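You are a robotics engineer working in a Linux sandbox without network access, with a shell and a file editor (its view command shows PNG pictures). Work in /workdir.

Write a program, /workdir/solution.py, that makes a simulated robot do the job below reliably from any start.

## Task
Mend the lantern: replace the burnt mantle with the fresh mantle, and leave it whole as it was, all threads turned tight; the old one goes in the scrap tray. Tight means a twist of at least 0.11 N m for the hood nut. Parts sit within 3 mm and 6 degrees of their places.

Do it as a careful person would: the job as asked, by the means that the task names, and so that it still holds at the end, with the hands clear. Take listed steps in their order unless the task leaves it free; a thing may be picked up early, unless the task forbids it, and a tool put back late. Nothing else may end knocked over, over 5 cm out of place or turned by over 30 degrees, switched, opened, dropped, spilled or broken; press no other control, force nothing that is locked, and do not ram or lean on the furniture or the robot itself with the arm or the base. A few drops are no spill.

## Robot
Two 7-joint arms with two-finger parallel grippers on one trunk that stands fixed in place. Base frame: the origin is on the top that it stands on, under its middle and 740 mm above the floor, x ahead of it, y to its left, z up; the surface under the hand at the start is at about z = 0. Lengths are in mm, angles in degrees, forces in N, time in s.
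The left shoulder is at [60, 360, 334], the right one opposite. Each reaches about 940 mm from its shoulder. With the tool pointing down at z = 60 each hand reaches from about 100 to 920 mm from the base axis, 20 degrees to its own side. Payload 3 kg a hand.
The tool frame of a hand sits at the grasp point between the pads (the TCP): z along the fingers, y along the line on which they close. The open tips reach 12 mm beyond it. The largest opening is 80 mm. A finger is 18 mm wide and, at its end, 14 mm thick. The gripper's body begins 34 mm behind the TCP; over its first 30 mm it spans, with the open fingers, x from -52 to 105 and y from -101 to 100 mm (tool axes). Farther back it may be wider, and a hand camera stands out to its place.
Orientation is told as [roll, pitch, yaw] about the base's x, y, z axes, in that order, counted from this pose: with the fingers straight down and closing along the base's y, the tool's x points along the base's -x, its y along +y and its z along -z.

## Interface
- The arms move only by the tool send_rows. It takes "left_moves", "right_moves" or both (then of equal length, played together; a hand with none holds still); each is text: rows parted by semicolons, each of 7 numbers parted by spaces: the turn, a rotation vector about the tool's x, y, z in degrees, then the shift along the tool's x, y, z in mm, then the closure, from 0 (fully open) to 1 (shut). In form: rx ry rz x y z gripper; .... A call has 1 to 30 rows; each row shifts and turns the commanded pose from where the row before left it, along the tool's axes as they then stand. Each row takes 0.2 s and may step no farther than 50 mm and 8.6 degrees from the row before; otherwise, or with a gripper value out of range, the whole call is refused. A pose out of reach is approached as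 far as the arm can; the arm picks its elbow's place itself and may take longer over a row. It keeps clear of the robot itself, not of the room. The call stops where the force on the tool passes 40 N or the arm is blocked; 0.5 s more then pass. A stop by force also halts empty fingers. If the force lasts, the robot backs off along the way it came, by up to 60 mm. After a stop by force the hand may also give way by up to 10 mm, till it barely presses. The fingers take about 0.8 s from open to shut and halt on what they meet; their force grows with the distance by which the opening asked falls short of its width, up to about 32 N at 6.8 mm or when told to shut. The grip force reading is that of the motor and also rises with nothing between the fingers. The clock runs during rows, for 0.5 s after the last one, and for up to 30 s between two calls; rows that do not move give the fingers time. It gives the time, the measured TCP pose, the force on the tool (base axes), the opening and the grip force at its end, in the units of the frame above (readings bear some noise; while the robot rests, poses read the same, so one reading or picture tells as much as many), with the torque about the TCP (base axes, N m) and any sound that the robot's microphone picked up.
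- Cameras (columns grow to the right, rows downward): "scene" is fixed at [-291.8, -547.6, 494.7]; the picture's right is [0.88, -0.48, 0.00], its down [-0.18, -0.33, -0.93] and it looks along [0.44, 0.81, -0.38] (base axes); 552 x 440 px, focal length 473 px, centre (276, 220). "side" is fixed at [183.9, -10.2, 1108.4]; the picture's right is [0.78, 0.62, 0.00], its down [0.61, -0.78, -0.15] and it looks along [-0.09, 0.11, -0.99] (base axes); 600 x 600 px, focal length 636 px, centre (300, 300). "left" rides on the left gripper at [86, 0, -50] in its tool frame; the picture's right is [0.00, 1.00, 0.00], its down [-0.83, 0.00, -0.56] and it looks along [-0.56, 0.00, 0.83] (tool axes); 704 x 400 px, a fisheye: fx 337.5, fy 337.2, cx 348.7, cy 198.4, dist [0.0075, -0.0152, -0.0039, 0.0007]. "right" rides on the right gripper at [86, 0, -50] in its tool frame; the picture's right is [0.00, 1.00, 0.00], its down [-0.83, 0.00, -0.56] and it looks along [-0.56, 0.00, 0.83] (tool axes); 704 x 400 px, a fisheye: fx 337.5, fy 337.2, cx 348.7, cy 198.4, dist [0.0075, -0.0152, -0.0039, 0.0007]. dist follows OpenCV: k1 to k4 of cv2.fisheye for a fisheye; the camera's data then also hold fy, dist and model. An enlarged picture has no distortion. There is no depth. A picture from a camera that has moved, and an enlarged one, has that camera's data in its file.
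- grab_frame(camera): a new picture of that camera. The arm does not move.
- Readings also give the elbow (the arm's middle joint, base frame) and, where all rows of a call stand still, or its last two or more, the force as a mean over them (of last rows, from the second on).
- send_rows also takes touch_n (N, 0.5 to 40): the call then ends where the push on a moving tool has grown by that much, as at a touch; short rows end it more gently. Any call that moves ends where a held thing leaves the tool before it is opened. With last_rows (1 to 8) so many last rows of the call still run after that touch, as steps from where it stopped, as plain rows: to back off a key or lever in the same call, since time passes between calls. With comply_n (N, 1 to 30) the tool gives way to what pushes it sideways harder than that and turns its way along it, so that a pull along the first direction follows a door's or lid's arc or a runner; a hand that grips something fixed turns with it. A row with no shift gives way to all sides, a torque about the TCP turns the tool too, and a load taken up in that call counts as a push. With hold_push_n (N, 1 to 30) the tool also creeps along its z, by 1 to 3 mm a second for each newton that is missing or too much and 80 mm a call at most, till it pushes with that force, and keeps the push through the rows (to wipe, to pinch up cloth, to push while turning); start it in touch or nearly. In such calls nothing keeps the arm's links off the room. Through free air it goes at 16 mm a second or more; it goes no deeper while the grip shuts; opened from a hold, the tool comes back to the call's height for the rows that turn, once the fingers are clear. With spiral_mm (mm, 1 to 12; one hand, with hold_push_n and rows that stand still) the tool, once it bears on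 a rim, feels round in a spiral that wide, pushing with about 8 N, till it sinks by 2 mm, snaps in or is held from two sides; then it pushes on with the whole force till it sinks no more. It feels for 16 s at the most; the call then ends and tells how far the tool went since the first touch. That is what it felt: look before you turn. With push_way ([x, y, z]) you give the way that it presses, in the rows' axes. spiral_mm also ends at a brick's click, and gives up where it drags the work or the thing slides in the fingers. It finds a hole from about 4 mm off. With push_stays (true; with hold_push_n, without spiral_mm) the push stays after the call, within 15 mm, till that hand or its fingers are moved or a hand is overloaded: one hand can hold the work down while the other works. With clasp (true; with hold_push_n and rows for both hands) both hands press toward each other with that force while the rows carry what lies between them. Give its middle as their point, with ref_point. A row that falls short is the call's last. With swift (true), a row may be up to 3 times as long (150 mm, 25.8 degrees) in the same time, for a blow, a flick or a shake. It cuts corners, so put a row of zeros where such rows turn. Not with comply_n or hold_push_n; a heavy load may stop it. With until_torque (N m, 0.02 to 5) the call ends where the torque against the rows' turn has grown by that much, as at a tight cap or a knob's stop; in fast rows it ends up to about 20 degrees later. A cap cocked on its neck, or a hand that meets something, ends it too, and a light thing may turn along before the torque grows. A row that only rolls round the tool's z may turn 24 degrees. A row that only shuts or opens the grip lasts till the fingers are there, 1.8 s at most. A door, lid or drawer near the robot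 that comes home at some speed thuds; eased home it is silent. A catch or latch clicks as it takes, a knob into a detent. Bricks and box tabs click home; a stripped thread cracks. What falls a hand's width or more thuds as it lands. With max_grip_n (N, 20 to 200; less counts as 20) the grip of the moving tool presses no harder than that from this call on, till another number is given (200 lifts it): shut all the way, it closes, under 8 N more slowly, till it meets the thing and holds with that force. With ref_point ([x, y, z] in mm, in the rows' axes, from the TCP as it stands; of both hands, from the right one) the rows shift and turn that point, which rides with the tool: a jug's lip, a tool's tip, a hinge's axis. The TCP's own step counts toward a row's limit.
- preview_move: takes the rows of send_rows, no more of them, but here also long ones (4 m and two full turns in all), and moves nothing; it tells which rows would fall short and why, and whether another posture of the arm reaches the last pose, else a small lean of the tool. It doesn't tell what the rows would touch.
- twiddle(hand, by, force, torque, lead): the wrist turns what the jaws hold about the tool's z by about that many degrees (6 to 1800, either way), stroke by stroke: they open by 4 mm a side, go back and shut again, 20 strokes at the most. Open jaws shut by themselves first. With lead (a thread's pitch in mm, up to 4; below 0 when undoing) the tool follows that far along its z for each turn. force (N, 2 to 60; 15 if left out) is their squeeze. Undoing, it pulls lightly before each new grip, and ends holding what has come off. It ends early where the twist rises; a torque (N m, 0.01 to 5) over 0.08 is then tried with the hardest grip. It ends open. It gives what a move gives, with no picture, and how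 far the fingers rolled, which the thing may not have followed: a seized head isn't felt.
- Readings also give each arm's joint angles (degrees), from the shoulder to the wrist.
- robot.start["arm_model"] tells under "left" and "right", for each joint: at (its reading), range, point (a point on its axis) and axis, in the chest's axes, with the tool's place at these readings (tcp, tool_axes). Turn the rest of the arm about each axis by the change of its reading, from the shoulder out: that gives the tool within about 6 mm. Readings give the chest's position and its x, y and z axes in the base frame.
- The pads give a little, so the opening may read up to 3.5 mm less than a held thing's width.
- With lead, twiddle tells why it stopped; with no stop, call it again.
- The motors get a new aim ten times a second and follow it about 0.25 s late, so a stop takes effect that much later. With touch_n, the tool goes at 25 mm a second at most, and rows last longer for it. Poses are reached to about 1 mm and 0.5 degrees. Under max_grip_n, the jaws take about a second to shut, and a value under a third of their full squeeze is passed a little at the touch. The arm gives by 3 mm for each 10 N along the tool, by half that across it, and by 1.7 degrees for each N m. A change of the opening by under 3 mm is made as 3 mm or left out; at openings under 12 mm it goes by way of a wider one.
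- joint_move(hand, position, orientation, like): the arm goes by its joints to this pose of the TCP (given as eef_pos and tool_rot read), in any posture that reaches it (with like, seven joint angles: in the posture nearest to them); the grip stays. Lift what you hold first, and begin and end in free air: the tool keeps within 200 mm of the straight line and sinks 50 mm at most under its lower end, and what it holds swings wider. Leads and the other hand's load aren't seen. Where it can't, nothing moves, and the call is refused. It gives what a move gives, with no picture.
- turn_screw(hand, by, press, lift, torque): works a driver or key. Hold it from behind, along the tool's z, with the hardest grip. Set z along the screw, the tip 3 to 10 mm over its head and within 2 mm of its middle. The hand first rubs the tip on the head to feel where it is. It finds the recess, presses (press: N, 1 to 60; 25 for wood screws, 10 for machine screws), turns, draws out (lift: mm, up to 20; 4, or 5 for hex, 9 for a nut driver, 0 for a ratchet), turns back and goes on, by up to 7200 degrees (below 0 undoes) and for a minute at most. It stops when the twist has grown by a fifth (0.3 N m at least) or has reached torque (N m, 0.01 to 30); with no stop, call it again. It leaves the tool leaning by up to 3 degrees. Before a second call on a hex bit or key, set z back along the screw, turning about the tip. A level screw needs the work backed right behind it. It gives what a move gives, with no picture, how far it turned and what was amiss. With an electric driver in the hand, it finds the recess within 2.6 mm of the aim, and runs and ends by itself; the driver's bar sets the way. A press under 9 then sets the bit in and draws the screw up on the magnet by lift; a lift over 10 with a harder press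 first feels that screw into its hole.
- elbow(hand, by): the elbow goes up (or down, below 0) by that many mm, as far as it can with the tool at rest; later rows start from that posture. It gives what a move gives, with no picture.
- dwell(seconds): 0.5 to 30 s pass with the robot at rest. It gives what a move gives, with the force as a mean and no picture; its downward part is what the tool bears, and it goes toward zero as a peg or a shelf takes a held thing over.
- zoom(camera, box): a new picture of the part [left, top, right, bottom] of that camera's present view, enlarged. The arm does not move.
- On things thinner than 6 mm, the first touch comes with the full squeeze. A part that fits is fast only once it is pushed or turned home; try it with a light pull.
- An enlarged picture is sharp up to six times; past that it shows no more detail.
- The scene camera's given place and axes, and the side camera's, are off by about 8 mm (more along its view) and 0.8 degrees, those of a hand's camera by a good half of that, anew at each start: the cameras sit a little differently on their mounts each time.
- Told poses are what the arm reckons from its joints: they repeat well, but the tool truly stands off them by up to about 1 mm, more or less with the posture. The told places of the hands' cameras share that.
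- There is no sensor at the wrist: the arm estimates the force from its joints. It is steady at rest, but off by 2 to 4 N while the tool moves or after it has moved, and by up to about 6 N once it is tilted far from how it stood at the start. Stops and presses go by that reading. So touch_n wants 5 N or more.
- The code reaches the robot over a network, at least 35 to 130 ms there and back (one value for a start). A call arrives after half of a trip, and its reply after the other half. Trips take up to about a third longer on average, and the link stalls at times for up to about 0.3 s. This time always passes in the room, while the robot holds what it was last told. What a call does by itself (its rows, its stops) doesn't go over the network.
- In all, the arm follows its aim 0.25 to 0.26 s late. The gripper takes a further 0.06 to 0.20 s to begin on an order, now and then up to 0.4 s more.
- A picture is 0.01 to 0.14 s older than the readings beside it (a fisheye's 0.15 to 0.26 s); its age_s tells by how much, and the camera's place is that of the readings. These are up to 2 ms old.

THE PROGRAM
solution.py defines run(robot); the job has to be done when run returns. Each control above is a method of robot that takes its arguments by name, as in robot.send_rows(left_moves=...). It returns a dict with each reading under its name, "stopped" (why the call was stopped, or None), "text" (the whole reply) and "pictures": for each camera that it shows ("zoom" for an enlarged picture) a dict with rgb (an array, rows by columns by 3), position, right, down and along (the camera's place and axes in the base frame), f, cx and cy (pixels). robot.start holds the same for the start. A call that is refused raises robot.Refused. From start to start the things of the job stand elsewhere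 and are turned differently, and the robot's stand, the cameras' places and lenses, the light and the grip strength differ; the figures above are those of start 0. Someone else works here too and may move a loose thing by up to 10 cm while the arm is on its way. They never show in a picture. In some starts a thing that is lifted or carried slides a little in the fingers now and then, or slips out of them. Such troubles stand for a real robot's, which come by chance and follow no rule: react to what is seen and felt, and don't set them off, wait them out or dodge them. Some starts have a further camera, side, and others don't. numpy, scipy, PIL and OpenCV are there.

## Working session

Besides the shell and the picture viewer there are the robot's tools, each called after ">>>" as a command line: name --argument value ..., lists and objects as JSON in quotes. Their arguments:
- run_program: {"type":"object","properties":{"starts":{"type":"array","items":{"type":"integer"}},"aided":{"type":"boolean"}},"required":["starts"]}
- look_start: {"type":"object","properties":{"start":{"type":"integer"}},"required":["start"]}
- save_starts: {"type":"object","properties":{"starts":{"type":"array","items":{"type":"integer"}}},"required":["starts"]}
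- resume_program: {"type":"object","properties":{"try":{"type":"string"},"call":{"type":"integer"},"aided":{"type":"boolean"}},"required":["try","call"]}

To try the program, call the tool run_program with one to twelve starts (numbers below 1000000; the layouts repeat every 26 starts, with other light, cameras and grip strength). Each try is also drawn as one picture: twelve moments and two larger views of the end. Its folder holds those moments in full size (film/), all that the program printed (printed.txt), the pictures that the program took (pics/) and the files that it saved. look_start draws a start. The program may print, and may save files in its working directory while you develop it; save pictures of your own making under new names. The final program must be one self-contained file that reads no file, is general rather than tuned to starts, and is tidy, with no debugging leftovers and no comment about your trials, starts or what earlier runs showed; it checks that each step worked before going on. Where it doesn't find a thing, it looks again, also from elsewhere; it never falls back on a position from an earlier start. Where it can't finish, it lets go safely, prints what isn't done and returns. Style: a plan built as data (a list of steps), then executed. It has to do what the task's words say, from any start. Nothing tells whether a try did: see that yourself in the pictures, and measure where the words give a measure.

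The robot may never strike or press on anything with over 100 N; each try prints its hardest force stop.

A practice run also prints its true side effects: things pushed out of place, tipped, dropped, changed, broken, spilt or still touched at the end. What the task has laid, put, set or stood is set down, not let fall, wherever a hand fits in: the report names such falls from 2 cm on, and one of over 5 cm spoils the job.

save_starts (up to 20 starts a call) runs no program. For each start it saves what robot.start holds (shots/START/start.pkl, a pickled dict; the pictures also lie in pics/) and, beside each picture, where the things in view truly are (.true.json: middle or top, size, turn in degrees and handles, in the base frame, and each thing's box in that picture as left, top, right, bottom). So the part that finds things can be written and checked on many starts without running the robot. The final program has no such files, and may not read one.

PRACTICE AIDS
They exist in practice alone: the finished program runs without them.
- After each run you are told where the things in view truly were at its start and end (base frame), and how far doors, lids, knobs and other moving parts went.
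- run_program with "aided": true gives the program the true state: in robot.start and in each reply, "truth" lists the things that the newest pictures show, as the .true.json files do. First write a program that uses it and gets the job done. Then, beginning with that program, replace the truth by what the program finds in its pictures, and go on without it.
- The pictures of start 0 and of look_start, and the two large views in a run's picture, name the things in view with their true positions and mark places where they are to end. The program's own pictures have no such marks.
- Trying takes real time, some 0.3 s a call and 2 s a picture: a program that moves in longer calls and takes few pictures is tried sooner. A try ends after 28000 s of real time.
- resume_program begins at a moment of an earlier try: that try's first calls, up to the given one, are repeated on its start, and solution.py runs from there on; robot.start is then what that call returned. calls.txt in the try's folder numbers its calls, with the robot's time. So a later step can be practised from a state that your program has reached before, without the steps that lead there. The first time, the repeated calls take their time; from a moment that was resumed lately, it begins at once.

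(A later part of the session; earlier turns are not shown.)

```bash
cd /workdir; cat src/a_base.py src/c_see.py src/d_things.py
```

```text
"""Mend the lantern: swap the burnt mantle for the fresh one and rebuild the lantern.

PLAN, at the end of the file, lists the steps. Everything is found with the hand cameras, by
matching the outlines of the known shapes. Arm and grasp are chosen by simulating the moves
against what was seen. Lengths are in mm and angles in degrees, in the base frame.
"""
from contextlib import contextmanager, suppress
from dataclasses import dataclass, replace
from functools import cached_property
from itertools import cycle, product

import cv2
import numpy as np
from scipy import ndimage, optimize
from scipy.sparse.csgraph import dijkstra
from scipy.spatial.transform import Rotation


class Setback(Exception):
    """A step did not work out; it may be tried again after a new look."""


class NoWay(Setback):
    """No safe move was found."""


# ---------------------------------------------------------------------------- geometry

UP = np.array([0.0, 0.0, 1.0])
FINGERS_DOWN = np.diag([-1.0, 1.0, -1.0])


def norm(v):
    return np.linalg.norm(v, axis=-1)


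def unit(v):
    return v / np.maximum(norm(v), 1e-9)[..., None]


def turn(vector):
    """Rotation matrices of rotation vectors."""
    return Rotation.from_rotvec(vector, degrees=True).as_matrix()


def turn_vector(matrix):
    return Rotation.from_matrix(matrix).as_rotvec(degrees=True)


def apply(matrix, vector):
    return np.einsum("...ij,...j->...i", matrix, vector)


def inverse(matrix):
    return np.swapaxes(matrix, -1, -2)


def compass(heading):
    """Level unit vectors that point along these headings."""
    angle = np.radians(heading)
    return np.stack([np.cos(angle), np.sin(angle), 0 * angle], -1)


def heading_of(vector):
    return np.degrees(np.arctan2(vector[..., 1], vector[..., 0]))


def tool_frame(heading, tilt):
    """Tool axes with the camera's side facing `heading` and the fingers leaning that way by `tilt`."""
    about_z = turn(np.multiply.outer(np.asarray(heading) - 180.0, UP))
    return about_z @ turn(np.multiply.outer(tilt, [0.0, 1.0, 0.0])) @ FINGERS_DOWN


def facing(frame):
    """The heading of tool axes."""
    return heading_of(frame[..., 1]) + 90


def grid(*axes):
    """All combinations of the values, one to a row."""
    return np.array(list(product(*axes)), float).reshape(-1, len(axes))


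@dataclass
class Pose:
    """A place with axes (the columns of `frame`), or many of them in arrays."""
    place: np.ndarray
    frame: np.ndarray

    def __matmul__(self, inner):
        return Pose(self.place + apply(self.frame, inner.place), self.frame @ inner.frame)

    def __getitem__(self, index):
        return Pose(self.place[index], self.frame[index])

    def undone(self):
        return Pose(-apply(inverse(self.frame), self.place), inverse(self.frame))

    def shifted(self, by):
        return Pose(self.place + by, self.frame)

    def local(self, points):
        return (points - self.place) @ self.frame

    def carry(self, points):
        """Where points, given in these axes, are in the base frame."""
        return self.place[..., None, :] + points @ inverse(self.frame)

    def towards(self, other, share):
        spin = turn(turn_vector(other.frame @ inverse(self.frame)) * share)
        return Pose(self.place + (other.place - self.place) * share, spin @ self.frame)

    @property
    def axis(self):
        return self.frame[..., 2]


def upright(place, heading=0.0):
    return Pose(np.array(place, float), turn(heading * UP))


def in_a_row(poses):
    return Pose(np.array([pose.place for pose in poses]), np.array([pose.frame for pose in poses]))


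def spread(places, attitudes):
    """Each of the attitudes at each of the places."""
    place, attitude = grid(range(len(places)), range(len(attitudes.place))).astype(int).T
    return attitudes[attitude].shifted(places[place])


def turned_round(attitude, step, whole=360):
    """An attitude at headings all round."""
    return in_a_row([upright((0, 0, 0), heading) @ attitude for heading in range(0, whole, step)])


def angle_between(one, other):
    return norm(turn_vector(other.frame @ inverse(one.frame)))


def steps_between(start, end, stride, swing):
    """Poses from `start` on to `end`, no farther apart than `stride` and `swing`."""
    needed = np.maximum(norm(end.place - start.place) / stride, angle_between(start, end) / swing)
    count = int(np.ceil(np.max(needed, initial=1)))
    return [start.towards(end, (step + 1) / count) for step in range(count)]


AS_IT_IS = upright((0, 0, 0))


# ---------------------------------------------------------------------------- shapes and pictures

class Lathe:
    """A solid of revolution about z, given by closed (radius, height) sections.

    `circles` are its sharp edges; `bulges` are circles that only show where the sight grazes them."""

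    def __init__(self, sections, circles, bulges=(), clear=False):
        self.sections = [np.array(section, float) for section in sections]
        self.circles, self.bulges = np.array(circles, float), np.reshape(bulges, (-1, 2))
        self.radius, self.height = np.concatenate(self.sections + [self.circles]).max(0)
        self.solid = np.zeros((int(self.height * 4) + 3, int(self.radius * 4) + 3), np.uint8)
        for section in () if clear else self.sections:
            cv2.fillPoly(self.solid, [np.round(section * 4 + [0, 1]).astype(np.int32)], 1)
        self.solid = cv2.erode(self.solid, np.ones((3, 3)))

    def topped(self, other, height):
        lift = [0, height]
        return Lathe(self.sections + [section + lift for section in other.sections if other.solid.any()],
                     np.r_[self.circles, other.circles + lift], np.r_[self.bulges, other.bulges + lift])

    def hides(self, points, ways):
        """Which rays from these points run into the solid."""
        rays = points[:, None] + unit(ways)[:, None] * np.arange(1, 1.2 * self.height + self.radius, 1.5)[:, None]
        return ndimage.map_coordinates(self.solid, [rays[..., 2] * 4 + 1, norm(rays[..., :2]) * 4], order=0).any(1)

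    def outline(self, eye):
        """Points and directions of the edges that are seen from `eye`."""
        points, directions = [], []
        for index, (radius, height) in enumerate(np.r_[self.circles, self.bulges]):
            angles = np.linspace(0, 360, int(16 + 1.5 * radius), endpoint=False)
            ring = radius * compass(angles) + height * UP
            shown = slice(None) if index < len(self.circles) else ~self.hides(ring, ring - eye)
            points.append(ring[shown])
            directions.append(compass(angles + 90)[shown])
        for section in self.sections:
            for a, b in zip(section, np.roll(section, -1, 0)):
                (outward, upward), count = unit(b - a), int(norm(b - a) / 3)
                across = upward * np.hypot(*eye[:2])
                grazing = upward * a[0] + outward * (eye[2] - a[1])
                if count and min(a[0], b[0]) > 0 and abs(grazing) < abs(across):
                    for side in (-1, 1):
                        radial = compass(heading_of(eye) + side * np.degrees(np.arccos(grazing / across)))
                        along = a + np.outer((np.arange(count) + 0.5) / count, b - a)
                        points.append(along @ [radial, UP])
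                        directions.append(np.tile(outward * radial + upward * UP, (count, 1)))
        points, directions = np.concatenate(points), np.concatenate(directions)
        seen = ~self.hides(points, eye - points)
        return points[seen], directions[seen]


class Panel:
    """A thing that is known by one rectangle on it, given by two opposite corners."""

    def __init__(self, first, last):
        self.corners = np.array([first, (first[0], last[1], first[2]), last, (last[0], first[1], last[2])], float)
        self.radius, self.height = norm(self.corners[:, :2]).max(), last[2]

    def outline(self, eye):
        sides = np.roll(self.corners, -1, 0) - self.corners
        points = self.corners[:, None] + np.linspace(0.05, 0.95, 20)[:, None] * sides[:, None]
        return points.reshape(-1, 3), np.repeat(unit(sides), 20, 0)


def told_pose(picture):
    axes = np.array([picture["right"], picture["down"], picture["along"]], float).T
    return Pose(np.array(picture["position"], float), Rotation.from_matrix(axes).as_matrix())


class View:
    """A picture, with the pose of its camera."""

    def __init__(self, picture, camera):
        self.picture, self.camera = picture, camera
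        self.rgb = np.asarray(picture["rgb"], np.float32)
        self.size = np.array(self.rgb.shape[1::-1])
        self.edge_maps = {}

    def project(self, points):
        picture, local = self.picture, self.camera.local(points)
        off_axis = np.maximum(norm(local[..., :2]), 1e-9)
        if picture.get("model") == "fisheye":
            angle = np.arctan2(off_axis, local[..., 2])
            reach = angle * np.polyval([*picture["dist"][::-1], 1], np.minimum(angle, 1.4) ** 2)
        else:
            reach = off_axis / np.maximum(local[..., 2], 1)
        focal = np.array([picture["f"], picture.get("fy", picture["f"])])
        return local[..., :2] * (reach / off_axis)[..., None] * focal + [picture["cx"], picture["cy"]]

    def pixels_per_mm(self, point):
        return norm(np.diff(self.project(point + np.outer([0, 1], self.camera.frame[:, 0])), axis=0))[0]

    def shows(self, pixels):
        return ((pixels > 1) & (pixels < self.size - 2)).all(-1)

    def edges(self, blur):
        """Edge strength, evened out for contrast, along twice the gradient's angle."""
        blur = round(max(blur, 1.0), 1)
        if blur not in self.edge_maps:
            smooth = cv2.GaussianBlur(self.rgb, (0, 0), blur)
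            dx, dy = (cv2.Sobel(smooth, cv2.CV_32F, *order) * (blur / 8) for order in ((1, 0), (0, 1)))
            xx, yy, xy = (dx * dx).sum(2), (dy * dy).sum(2), (dx * dy).sum(2)
            energy = xx + yy
            level = 0.5 * energy + 1.5 * cv2.GaussianBlur(energy, (0, 0), 2 * blur) + 2 * np.median(energy) + 0.5
            self.edge_maps[blur] = np.dstack([(xx - yy) / level, 2 * xy / level])
        return self.edge_maps[blur]

    def agreement(self, outline, poses, blur):
        """How well the picture's edges bear out an outline at each pose, from about 0 to 1."""
        points, directions = outline
        pixels = self.project(poses.carry(points))
        along = unit(self.project(poses.carry(points + 0.1 * directions)) - pixels)
        edges = sample(self.edges(blur * self.pixels_per_mm(poses.place.mean(0))), pixels)
        fit = edges[..., 0] * (along[..., 1] ** 2 - along[..., 0] ** 2) - edges[..., 1] * 2 * along.prod(-1)
        shown = self.shows(pixels)
        return (fit * shown).sum(1) / np.maximum(shown.sum(1), 0.7 * len(points))

    @cached_property
    def table(self):
        """Which pixels show the bare table: big smooth regions above the fingers, as grey as its middle."""
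        light = np.log(cv2.GaussianBlur(self.rgb, (0, 0), 1.5) + 8)
        tint = light - light.mean(2, keepdims=True)
        slope = np.hypot(*(cv2.Sobel(light, cv2.CV_32F, *order) / 8 for order in ((1, 0), (0, 1)))).max(2)
        plain = (slope < 0.016) & (norm(tint) < 0.2)
        plain[int(0.68 * len(plain)):] = False
        plain, grey = ndimage.binary_opening(plain, np.ones((5, 5))), light.mean(2)
        middle = self.project(MIDDLE + grid(range(-200, 101, 10), range(-200, 201, 10), [0]))
        grey -= np.median(sample(grey, middle)[sample(plain.astype(np.float32), middle) > 0.9])
        labels, count = ndimage.label(plain)
        shades, areas = ndimage.median(grey, labels, range(count + 1)), np.bincount(labels.ravel())
        return ndimage.binary_dilation(plain & ((np.abs(np.add(shades, 0.2)) < 0.4) & (areas > 500))[labels], iterations=3)

    def shows_bare(self, points):
        pixels = self.project(points)
        return self.shows(pixels) & (sample(self.table.astype(np.float32), pixels) > 0.5)

    @cached_property
    def colours(self):
        """Redness, blueness and brightness of each pixel against the table's grey, as logarithms."""
        light = np.log(cv2.GaussianBlur(self.rgb, (0, 0), 1.0) + 8)
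        red, green, blue = np.moveaxis(light - np.median(light[self.table], 0), 2, 0)
        return np.dstack([red - green, blue - green, (red + green + blue) / 3])

    def coloured(self, spans):
        """Which pixels have a colour within these spans."""
        low, high = np.array(spans).T
        return ((self.colours > low) & (self.colours < high)).all(2).astype(np.float32)


def sample(image, pixels):
    """The image's values at an array of pixels of any shape."""
    flat = pixels.reshape(-1, 2).astype(np.float32)
    rows = np.resize(flat, (len(flat) // 1000 + 1, 1000, 2))
    values = cv2.remap(image, rows, None, cv2.INTER_LINEAR).reshape(-1, *image.shape[2:])
    return values[:len(flat)].reshape(pixels.shape[:-1] + image.shape[2:])


def slide(view, shape, pose, reach, step):
    """The best of the level shifts of a pose, with its score."""
    span = np.arange(-(reach // step), reach // step + 1) * step
    shifts = grid(span, span, [0])
    scores = view.agreement(shape.outline(pose.local(view.camera.place)), pose.shifted(shifts), 0.6 * step)
    return pose.shifted(shifts[np.argmax(scores)]), scores.max()


def refine(view, shape, pose, freedom, axes=np.eye(3), blurs=(1.0, 0.5, 0.25)):
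    """The pose nearby that fits best, with its score.

    `freedom` tells how far it may well be off: along the three `axes`, then about them."""
    random, start = np.random.default_rng(0), pose
    middle = Pose(start.place + start.axis * shape.height / 2, axes)

    def nudged(steps):
        return middle @ Pose(steps[..., :3], turn(steps[..., 3:])) @ middle.undone() @ start

    mean, spread = np.zeros(6), 0.5 * np.eye(6)
    for blur in blurs:
        outline = shape.outline(pose.local(view.camera.place))
        for _ in range(7):
            trials = random.multivariate_normal(mean, spread, 100)
            scores = view.agreement(outline, nudged(trials * freedom), blur) - 0.003 * (trials ** 2).sum(1)
            best = trials[np.argsort(-scores)[:14]]
            spread = 0.35 * spread + 0.65 * (best - mean).T @ (best - mean) / len(best)
            mean = best.mean(0)
        pose, spread = nudged(mean * freedom), 2.5 * spread
    return pose, view.agreement(outline, nudged(mean[None] * freedom), blurs[-1])[0]




# ---------------------------------------------------------------------------- the things

@dataclass(frozen=True)
class Grip:
    """A way to hold a part: how far above its foot, its width there, and the hand's leans against its axis."""
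    height: float
    width: float
    tilts: tuple = (0,)
    cost: float = 0.0
    headings: tuple = tuple(range(0, 360, 10))
    roll: float = 0.0
    at: tuple = (0, 4)        # the tool's x and z at which the part is held


@dataclass(eq=False)
class Thing:
    name: str
    shape: object
    colour: tuple = None      # spans of its redness, blueness and brightness against the table
    clarity: float = 0.45     # the score that its outline usually gets in a picture
    seat: float = 0.0         # height of a part's foot on the lantern
    thread: float = 0.0       # how far above its seat a part begins to screw on
    grips: tuple = ()         # those that keep the hand clear of the lantern's rod
    table_grips: tuple = ()   # further ones, for moving it about on the table
    leans: tuple = (0,)       # the leans of its axis at which it can rest
    tipping: tuple = ()       # to turn it over in stages: the lean it rests at, the lean and height to let go at, and grips

    @property
    def two_ended(self):
        return max(self.leans) == 90

    @property
    def rims(self):
        """Points round its foot and round its top."""
        rim = self.shape.radius * compass(np.arange(0, 360, 30))
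        return np.r_[rim, rim + self.shape.height * UP]

    @property
    def reversed(self):
        return Pose(self.shape.height * UP, turn([180, 0, 0]))

    def leaning(self, lean):
        """Its pose when it touches the table at the origin with its axis leaning by so much."""
        sine, cosine = np.sin(np.radians(lean)), np.cos(np.radians(lean))
        lowest = (np.concatenate(self.shape.sections) @ [-sine, cosine]).min()
        return Pose(np.array([sine * self.shape.height / 2, 0, -lowest]), turn([0, -lean, 0]))

    def rest_like(self, pose):
        """The lean at which it can rest that is nearest to that of the pose."""
        lean = min(lean_of(pose), 180 - lean_of(pose)) if self.two_ended else lean_of(pose)
        return min(self.leans, key=lambda rest: abs(rest - lean))

    @property
    def attitudes(self):
        """The ways it may rest on a level surface."""
        if self is LEAFLET:
            return turned_round(AS_IT_IS, 5)
        if self in (TRAY, BLOCK):
            return turned_round(AS_IT_IS, 6, 180)
        return in_a_row([AS_IT_IS] + [attitude for lean in self.leans[1:] for attitude in turned_round(
            self.leaning(lean), 15 if lean < 180 else 360, 180 if self.two_ended else 360)])


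def lean_of(pose):
    return np.degrees(np.arccos(np.clip(pose.axis[..., 2], -1, 1)))


ANY_TILT = (*range(-35, 64, 7), 75, 90, 105, 120)
BELLY = [(11.4, 8), (12.5, 13), (12.9, 19), (12.5, 25), (11.4, 30)]
MANTLE_SHAPE = Lathe([[(4.75, 0), (8.4, 0), (8.4, 5.5), *BELLY, (8.4, 32.5), (8.4, 38), (4.75, 38)]],
                     [(4.75, 0), (7.95, 0), (7.95, 38), (4.75, 38)], BELLY)
MANTLE_GRIPS = (Grip(21, 24, ANY_TILT), Grip(27, 24, ANY_TILT, 0.4), Grip(33, 24, ANY_TILT, 0.9, tuple(range(0, 360, 5))),
                Grip(33, 24, (-35, -31, -28), 1.1, tuple(range(0, 360, 5)), at=(-5, 4)),
                Grip(33, 24, (52, 56, 60), 1.1, tuple(range(0, 360, 5)), at=(5, 4)),
                Grip(19, 38, (90,), 0.6, roll=90), *(Grip(19, 38, (90,), 1.2, roll=90, at=(x, 14)) for x in (-9, 9)))
NUT = Thing("hood nut",
            Lathe([[(3.2, 0), (8, 0), (8, 4), (12.4, 4), (12.4, 13.2), (11.7, 14), (3.2, 14)]],
                  [(3.35, 0), (8, 0), (12.5, 4.3), (12.5, 13.2), (11.7, 14), (3.35, 14)]),
            ((0.0, 0.7), (-2.0, -0.35), (-1.3, 0.8)), 0.6, seat=209, thread=6,
            grips=(Grip(12.5, 24.5), Grip(10, 24.5, (55, 70), 2)),
            table_grips=(Grip(12.5, 24.5, (-20, 15, 30), 0.2), Grip(9, 24.5, (45, 55, 70, 90, 105), 0.2),
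                         Grip(2.5, 24.5, (165, 180, 195), 0.2)),
            leans=(0, 180, 90),
            tipping=((180, 107, 8, Grip(5, 24.5, (-138, -135), 0, (0,), at=(-5, 7)), Grip(5, 24.5, (156,), 0, (180,), at=(5, 7))),
                     (90, 20, 6, Grip(10, 24.5, (-48, -44), 0, (0,), at=(-3, 7)), Grip(10, 24.5, (64,), 0, (180,), at=(-4, 7)))))
HOOD = Thing("hood",
             Lathe([[(3.5, 0), (32, 0), (32, 2.5), (17, 10), (17, 21.3), (16.3, 22), (3.5, 22)]],
                   [(3.5, 0), (32, 0), (32, 2.5), (17, 10), (16.3, 22), (3.5, 22)]),
             ((-1.0, -0.1), (-0.5, 0.1), (-1.6, 0.2)), 0.48, seat=187, grips=(Grip(18.5, 33.5),),
             table_grips=(Grip(19.5, 33.5, (-20, 15, 30), 0.2), Grip(1, 63.5, (150, 165, 180, 200), 0.2)),
             leans=(0, 180, 129), tipping=((180, 68, 19, Grip(1.2, 63.5, (148, 150), 0, (180,), at=(-5, 7))),
                                           (129, 50, 0, Grip(1.2, 63.5, (100, 106), 0, (180,), at=(-5, 7)))))
GUARD = Thing("guard",
              Lathe([[(26.5, foot), (30, foot), (30, foot + 8.3), (29.3, foot + 9), (26.5, foot + 9)] for foot in (0, 49)],
                    [(26.5, 0), (30, 0), (29.3, 9), (26.5, 9), (30, 49), (30, 57), (29.3, 58), (26.5, 58)]),
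              ((-0.15, 0.3), (-0.4, 0.2), (-1.6, 1.0)), 0.55, seat=129, grips=(Grip(51, 59.5, (40,)),),
              table_grips=(Grip(51, 59.5, ANY_TILT, 0.2),), leans=(0, 90))
GLOBE = Thing("globe",
              Lathe([[(20.5, 0), (24, 0), (24, 55), (20.5, 55)]],
                    [(20.5, 0), (24, 0), (20.5, 55), (23.3, 55), (24, 54.3)], clear=True),
              ((-0.07, 0.07), (-0.08, 0.1), (-0.35, 0.35)), 0.42, seat=129, grips=(Grip(46, 47.5, (42,)),),
              table_grips=(Grip(46, 47.5, ANY_TILT, 0.2),), leans=(0, 90))
BURNT = Thing("burnt mantle", MANTLE_SHAPE, ((-0.4, 0.5), (-0.6, 0.3), (-3, -0.45)), seat=140,
              grips=(Grip(22, 24, (40,)),), table_grips=MANTLE_GRIPS, leans=(0, 90))
FRESH = Thing("fresh mantle", MANTLE_SHAPE, ((0.0, 0.25), (-0.4, -0.04), (-0.35, 1.2)), 0.54, seat=140,
              grips=(Grip(21, 24, (40, 48, 66)),), table_grips=MANTLE_GRIPS, leans=(0, 90))
LANTERN = Thing("lantern",
                Lathe([[(0, 8), (55, 8), (55, 65), (45, 85), (15, 100), (12, 124), (34.5, 124), (34.5, 134), (30.5, 134),
                        (30.5, 129), (19.7, 129), (19.7, 136), (8, 136), (8, 140), (4, 140), (4, 184), (3, 184), (3, 224),
                        (2, 225), (0, 225)]],
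                      [(34.5, 134), (30.5, 134), (19.7, 136), (8, 140), (4, 184), (2, 225)]),
                clarity=0.36, grips=(Grip(221.5, 24.5),), table_grips=(Grip(221.5, 24.5, (-20, 20, 40), 0.5),))
TRAY = Thing("scrap tray", Panel((-55, -45, 30), (55, 45, 30)), ((0.4, 1.6), (-0.5, 0.3), (-1.6, 0.3)), 0.53)
BLOCK = Thing("mantle block", Panel((-30, -30, 12), (30, 30, 12)), ((0.1, 0.45), (-0.7, -0.15), (-0.7, 0.7)), 0.5)
LEAFLET = Thing("leaflet", Panel((0, -210, 0), (150, 210, 265)), ((-0.06, 0.12), (-0.25, 0.03), (0.15, 1.0)), 0.7)
PARTS = [BURNT, GLOBE, GUARD, HOOD, NUT]
SMALL_THINGS = [FRESH, *PARTS]
TRAY_FLOOR = 4.0
ABOVE_ROD = 240.0             # a part's foot passes over the lantern at this height
```

```bash
cd /workdir; cat src/b_arm.py src/e_world.py
```

```text
# ---------------------------------------------------------------------------- the arms

MIDDLE = np.array([280.0, 0, 0])    # both hands have room here; the arms stand tall and face it to look
OUTWARD = -np.eye(7)[0]             # the change of posture that turns an arm away from the other
HAND_BOXES = np.array([((-19, 19), (-101, 101), (-60, -34)),    # x, y and z spans in the tool frame
                       ((-31, 31), (-100, 100), (-140, -58)),
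                       ((-54, -31), (-30, 30), (-75, -39)),
                       ((28, 80), (-22, 22), (-95, -66)),
                       ((72, 110), (-22, 22), (-78, -44))])
FINGER_BOXES = [((-9, 9), (0, 14), (-6, 12)), ((-10, 10), (0, 24), (-34, -16))]


def box_points(boxes, spacing):
    """Points on the faces of boxes."""
    found = []
    for spans in boxes:
        points = grid(*[np.linspace(a, b, int(np.ceil((b - a) / spacing)) + 1) for a, b in spans])
        found.append(points[np.isclose(points[:, :, None], spans).any((1, 2))])
    return np.concatenate(found)


BODY_POINTS = box_points(HAND_BOXES, 21)
IN_PALM = (np.abs(BODY_POINTS) < [20, 45, 57]).all(1)
HAND_POINTS = BODY_POINTS[~IN_PALM]
FINGER_POINTS = box_points(FINGER_BOXES, 10)


def jaw_points(openings):
    """Points on the fingers and on the palm between them: what has to come close to things."""
    one = FINGER_POINTS + np.multiply.outer(openings, [[0, 0.5, 0]])
    return np.concatenate([one, one * [1, -1, 1], np.tile(BODY_POINTS[IN_PALM], (len(one), 1, 1))], 1)


class Arm:
    """Kinematics of one arm for many postures at once, with its links as balls."""

    def __init__(self, start, name):
        model, chest = start["arm_model"][name], np.array(start["chest position"])
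        self.name = name
        self.zero = np.array(model["at"], float)
        self.low, self.high = np.array(model["range"], float).T
        self.points = np.array(model["point"]) + chest
        self.axes = unit(np.array(model["axis"], float))
        self.tcp = np.array(model["tcp"]) + chest
        self.frame = Rotation.from_matrix(np.array(model["tool_axes"]).T).as_matrix()
        self.base = self.points[0] * [1, 1, 0]
        self.tall = np.array([heading_of(MIDDLE - self.base) * self.axes[0, 2], -12, 0, 48, 0, 150, 0])
        self.rest = self.tall
        self.trail = [self.zero]      # the postures that it has lately been in
        self.shunned = []             # postures from which a route has failed
        _, shoulder, upper, elbow, wrist, _, flange = self.points
        a = self.axes
        forearm, inward = unit(a[4] * np.dot(a[4], wrist - elbow)), a[5] * a[0, 2]
        balls = [(1, shoulder + s * a[1], 62) for s in (-70, 0, 70)]
        balls += [(1, shoulder + s * a[1] - 70 * UP, 56) for s in (-28, 28)]
        balls += [(2, shoulder + s * (upper - shoulder), 62) for s in (0.35, 0.6, 0.85)]
        balls += [(3, elbow + s * a[3], 60) for s in (-50, 50)]
        balls += [(4, wrist - s * forearm, 60) for s in (330, 270, 210)]
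        balls += [(4, wrist - s * forearm + 70 * inward, 42) for s in (160, 110, 60)]
        balls += [(4, wrist + s * inward, 54) for s in (0, 70)]
        balls += [(5, flange - s * self.frame[:, 2], 52) for s in (50, 95, 135)]
        self.ball_link, self.ball_centre, self.ball_size = (np.array(column) for column in zip(*balls))
        self.far_out = np.arange(len(balls)) > 6    # the balls that are well away from the shoulder

    def links(self, postures):
        """How each link is turned and shifted from where the model has it."""
        spin, shift = np.eye(3), np.zeros(3)
        spins, shifts = [], []
        for point, axis, angle in zip(self.points, self.axes, (postures - self.zero).T):
            step = turn(np.outer(angle, axis))
            shift = shift + apply(spin, point - step @ point)
            spin = spin @ step
            spins.append(spin)
            shifts.append(shift)
        return np.stack(spins, 1), np.stack(shifts, 1)

    def tool(self, postures):
        spins, shifts = self.links(postures)
        return Pose(spins[:, 6] @ self.tcp + shifts[:, 6], spins[:, 6] @ self.frame)

    def balls(self, postures):
        spins, shifts = self.links(postures)
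        return apply(spins[:, self.ball_link], self.ball_centre) + shifts[:, self.ball_link]

    def follow(self, postures, tools, rounds=5):
        """Least joint motion to the tool poses; gives the postures and which of them got there."""
        for _ in range(rounds):
            spins, shifts = self.links(postures)
            tcp = spins[:, 6] @ self.tcp + shifts[:, 6]
            miss = np.c_[(tools.place - tcp) / 300,
                         np.radians(turn_vector(tools.frame @ inverse(spins[:, 6] @ self.frame)))]
            axes = apply(spins, self.axes)
            arms = tcp[:, None] - apply(spins, self.points) - shifts
            jacobian = np.concatenate([np.cross(axes, arms) / 300, axes], 2)
            step = apply(jacobian, np.linalg.solve(inverse(jacobian) @ jacobian + 1e-3 * np.eye(6), miss[..., None])[..., 0])
            step /= np.maximum(1, np.abs(step).max(1) / 0.4)[:, None]
            postures = np.clip(postures + np.degrees(step), self.low, self.high)
        return postures, norm(miss) < 0.004

    def trace(self, postures, legs, stride):
        """Follows straight lines through the tool poses in turn."""
        for end in legs:
            for tools in steps_between(self.tool(postures), end, stride, 10 + stride / 5):
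                postures, there = self.follow(postures, tools, 4)
        return postures, there

    def reach(self, tools, random):
        """Postures for the tool poses, from many first guesses; gives them and the pose that each belongs to."""
        index = np.resize(np.arange(len(tools.place)), min(60 * len(tools.place), 1200))
        postures = random.normal([0, -10, 0, 125, 0, 60, -45], [0, 30, 50, 0, 60, 0, 80], (len(index), 7))
        postures[:, 0] = heading_of(tools.place[index] - self.base) * self.axes[0, 2] - postures[:, 2]
        postures, there = self.follow(np.clip(postures, self.low, self.high), tools[index], 24)
        return postures[there], index[there]

    def slack(self, postures):
        """Degrees left to the nearest joint limit; a stretched elbow counts as a limit."""
        to_limit = np.minimum(postures - self.low, self.high - postures).min(1)
        return np.minimum(to_limit, postures[:, 3] - 38)

    def own_gap(self, postures):
        """The least room between the arm's shoulder end and its forearm or hand."""
        balls, inner, outer = self.balls(postures), self.ball_link < 3, self.ball_link > 3
        apart = norm(balls[:, inner, None] - balls[:, None, outer][:, :, 2:]) - self.ball_size[outer][2:]
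        local = self.tool(postures).undone().carry(balls[:, inner])[:, :, None]
        to_hand = norm(local - np.clip(local, HAND_BOXES[..., 0], HAND_BOXES[..., 1]))
        return (np.minimum(apart.min(2), to_hand.min(2)) - self.ball_size[inner]).min(1)


# ---------------------------------------------------------------------------- what is where

CELL = 5
MAP_AXES = np.arange(-250, 751, CELL), np.arange(-750, 751, CELL)
MAP_CELLS = np.stack(np.meshgrid(*MAP_AXES, [0.0], indexing="ij"), -1)[:, :, 0]
TWIGS = 160.0                 # twigs stand out from the hedge by up to this much
ROOMY = 60.0                  # gaps are not measured beyond this
LANTERN_ROOM = 95.0           # its feet need this much room round its middle


def on_map(layer, points):
    cells = np.round((points[..., :2] - MAP_CELLS[0, 0, :2]) / CELL).astype(int)
    return layer[tuple(np.moveaxis(np.clip(cells, 0, np.array(layer.shape) - 1), -1, 0))]


def distances(cells):
    """How far each cell of the map is from the nearest of these."""
    return ndimage.distance_transform_edt(~cells) * CELL


def gap_from(aside, above):
    return np.hypot(np.maximum(aside, 0), np.maximum(above, 0)) + np.minimum(np.maximum(aside, above), 0)


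@dataclass
class Solid:
    """A post that stands on `pose`, drawn out by `half` along x and y and grown all round by `skin`."""
    pose: Pose
    radius: float = 0.0
    height: float = 0.0
    half: tuple = (0, 0)
    skin: float = 0.0

    def gaps(self, points):
        local = self.pose.local(points)
        aside = norm(np.maximum(np.abs(local[..., :2]) - self.half, 0)) - self.radius
        return gap_from(aside, np.abs(local[..., 2] - self.height / 2) - self.height / 2) - self.skin


class Uncharted:
    """Large patches not seen to be bare table; something as tall as the leaflet may stand there."""

    def __init__(self, patches):
        self.aside = distances(patches)

    def gaps(self, points):
        return gap_from(on_map(self.aside, points), points[..., 2] - 275)


def least_gap(solids, points, sizes=0.0):
    """For each set of points, or balls of these sizes, the least room to the table and the solids."""
    middle = points.mean(1)
    extent = (norm(points - middle[:, None]) + sizes).max(1)
    least = np.minimum(ROOMY, (points[..., 2] - sizes).min(1))
    for solid in solids:
        near = solid.gaps(middle) - extent < least
        if near.any():
            least[near] = np.minimum(least[near], (solid.gaps(points[near]) - sizes).min(1))
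    return least


def solids_of(thing, pose):
    if thing is LANTERN:
        return [Solid(pose, radius, height) for radius, height in ((99, 10), (56, 75), (50, 124), (35, 134), (4, 225))]
    if thing is TRAY:
        walls = [((x * 52, 0, 0), (0, 42)) for x in (-1, 1)] + [((0, y * 42, 0), (52, 0)) for y in (-1, 1)]
        return [Solid(pose @ upright(place), 3, 30, half) for place, half in walls]
    if thing is BLOCK:
        return [Solid(pose, 1, 12, (29, 29)), Solid(pose, 5, 27)]
    if thing is LEAFLET:
        return [Solid(pose @ Pose(np.array([74.0, 0, -42]), turn([0, 29.5, 0])), 0, 305, (85, 210), skin=6)]
    if thing is HOOD:
        return [Solid(pose, 32, 6), Solid(pose, 17, 22)]
    return [Solid(pose, thing.shape.radius, thing.shape.height)]


class World:
    """What has been seen: the poses of loose things, the parts on the lantern, and the bare table."""

    def __init__(self, arms):
        self.random = np.random.default_rng(0)
        self.poses = {}
        self.stack = {part: part.seat for part in PARTS}
        self.lost = set()         # things that are not, or may not be, where `poses` has them
        self.refuted = []         # (thing, place) where a close look showed no such thing
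        self.bare = np.zeros(MAP_CELLS.shape[:2], bool)
        self.uncharted = Uncharted(~self.bare)
        self.hedge = []
        self.pole = [Solid(AS_IT_IS, 54, 100), Solid(upright((-18, 0, 0)), 5, 128, (90, 27)),
                     Solid(Pose(100 * UP, turn([0, -7.5, 0])), 24, 850)]
        self.bases = [Solid(upright(arm.base + [-67, 0, 0]), 25, 20, (63, 68)) for arm in arms]
        self.bases += [Solid(upright(arm.base + [-back, 0, 0]), radius, height, (back, 0)) for arm in arms
                       for back, radius, height in ((42, 73, 45), (42, 68, 90), (25, 63, 140), (0, 58, 334))]
        self.columns = [Solid(upright(arm.base + 62 * UP), 0, 272, skin=70) for arm in arms]    # as the robot guards them

    @contextmanager
    def supposing(self, poses=(), stack=None):
        """For a while, some things are taken to be elsewhere, or other parts to be on the lantern."""
        real = self.poses, self.stack
        self.poses = self.poses | dict(poses)
        self.stack = {part: height for part, height in self.stack.items() if part not in poses} if stack is None else stack
        try:
            yield
        finally:
            self.poses, self.stack = real

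    def pose_of(self, thing):
        return self.poses[LANTERN].shifted(self.stack[thing] * UP) if thing in self.stack else self.poses[thing]

    def seat(self, part):
        return self.poses[LANTERN].shifted((part.seat + part.thread) * UP)

    def shape_of(self, thing):
        shape = thing.shape
        for part, height in self.stack.items() if thing is LANTERN else ():
            shape = shape.topped(part.shape, height)
        return shape

    def solids(self, without=()):
        known = list(self.poses) + list(self.stack if LANTERN in self.poses else ())
        return self.pole + self.bases + self.hedge + [solid for thing in known if thing not in without
                                                      for solid in solids_of(thing, self.pose_of(thing))]

    def footprint_gaps(self, points, without=()):
        return np.min([solid.gaps(points + 5 * UP) for solid in self.solids(without)], 0)

    def in_sight(self, places, eye, thing):
        """At which of the places a thing would not be hidden from `eye` by the others."""
        feet = places + 20 * UP
        rays = feet[:, None] + (eye - feet)[:, None] * np.linspace(0, 0.6, 10)[:, None]
        solids = self.solids([thing, BLOCK, *(self.stack if thing is LANTERN else ())])
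        return least_gap(solids + [self.uncharted] * (thing in SMALL_THINGS), rays) > 0

    def inside(self, thing, points):
        """Which points lie over the tray or the block."""
        if thing not in self.poses:
            return np.zeros(points.shape[:-1], bool)
        return (np.abs(self.poses[thing].local(points)) < thing.shape.corners[2])[..., :2].all(-1)

    def supported(self, places):
        """These places, at the height of what would carry a part there."""
        heights = TRAY_FLOOR * self.inside(TRAY, places) + BLOCK.shape.height * self.inside(BLOCK, places)
        return places * [1, 1, 0] + np.multiply.outer(heights, UP)

    def chart(self, bare):
        self.bare = bare
        unexplained = ~bare & (self.footprint_gaps(MAP_CELLS) > 25)
        cores = distances(~unexplained) > 80
        self.uncharted = Uncharted(unexplained & (distances(cores) < 110))

    def place_hedge(self, views):
        """Finds the table's edge beyond which the pictures show dark foliage rather than lawn."""
        cells = grid(range(-1100, 1101, 10), range(-1100, 1101, 10), [0]).reshape(221, 221, 3)
        bare, foliage = np.zeros((2, 221, 221))
        for view in views:
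            pixels = view.project(cells)
            redness, blueness, brightness = np.moveaxis(sample(cv2.blur(view.colours, (5, 5)), pixels), 2, 0)
            green = view.shows(pixels) & (blueness < -0.25) & (redness < 0.05)
            foliage += green * np.clip(-4 * (brightness + 0.65), -1, 1)
            bare += view.shows_bare(cells) - 1.0 * green
        labels, _ = ndimage.label(ndimage.binary_opening(bare > 0, iterations=2))
        table = cells[labels == np.argmax(np.bincount(labels.ravel(), bare.ravel() > 0))]
        headings = cv2.minAreaRect(table[:, :2].astype(np.float32))[2] + np.arange(0, 360, 90)
        edges = [(heading, (table @ compass(heading)).max()) for heading in headings]
        support, heading, edge = max((foliage[cells @ compass(heading) > edge].sum(), heading, edge) for heading, edge in edges)
        middle = (edge - TWIGS + 1000) * compass(heading)
        self.hedge = [Solid(upright(middle, heading), 0, 3000, (1000, 3000))] if support > 300 else []

    def lantern_room(self, places):
        return np.minimum(self.footprint_gaps(places, [LANTERN, *self.stack]), self.uncharted.gaps(places))

    def lantern_can_go(self, start, end, wanted=LANTERN_ROOM + 8):
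        """Whether its feet keep clear of all things on the way, or move straight away from those that are close."""
        track = np.linspace(start, end, 12)
        room = self.lantern_room(track)
        return (room > np.minimum(wanted, room[0] - 1 + 0.85 * norm(track - start))).all()

    def free_spots(self, part):
        """Places on the table in front of the robot with room for a part, and the room to spare at each."""
        spots = MAP_CELLS[MAP_AXES[0] >= 50][::6, ::6].reshape(-1, 3)
        spare = self.footprint_gaps(spots) - part.shape.radius
        seen = np.minimum(self.uncharted.gaps(spots) - 50, on_map(distances(~self.bare), spots))
        free = (spare > 18) & (seen > part.shape.radius + 20)
        return spots[free], spare[free]
```

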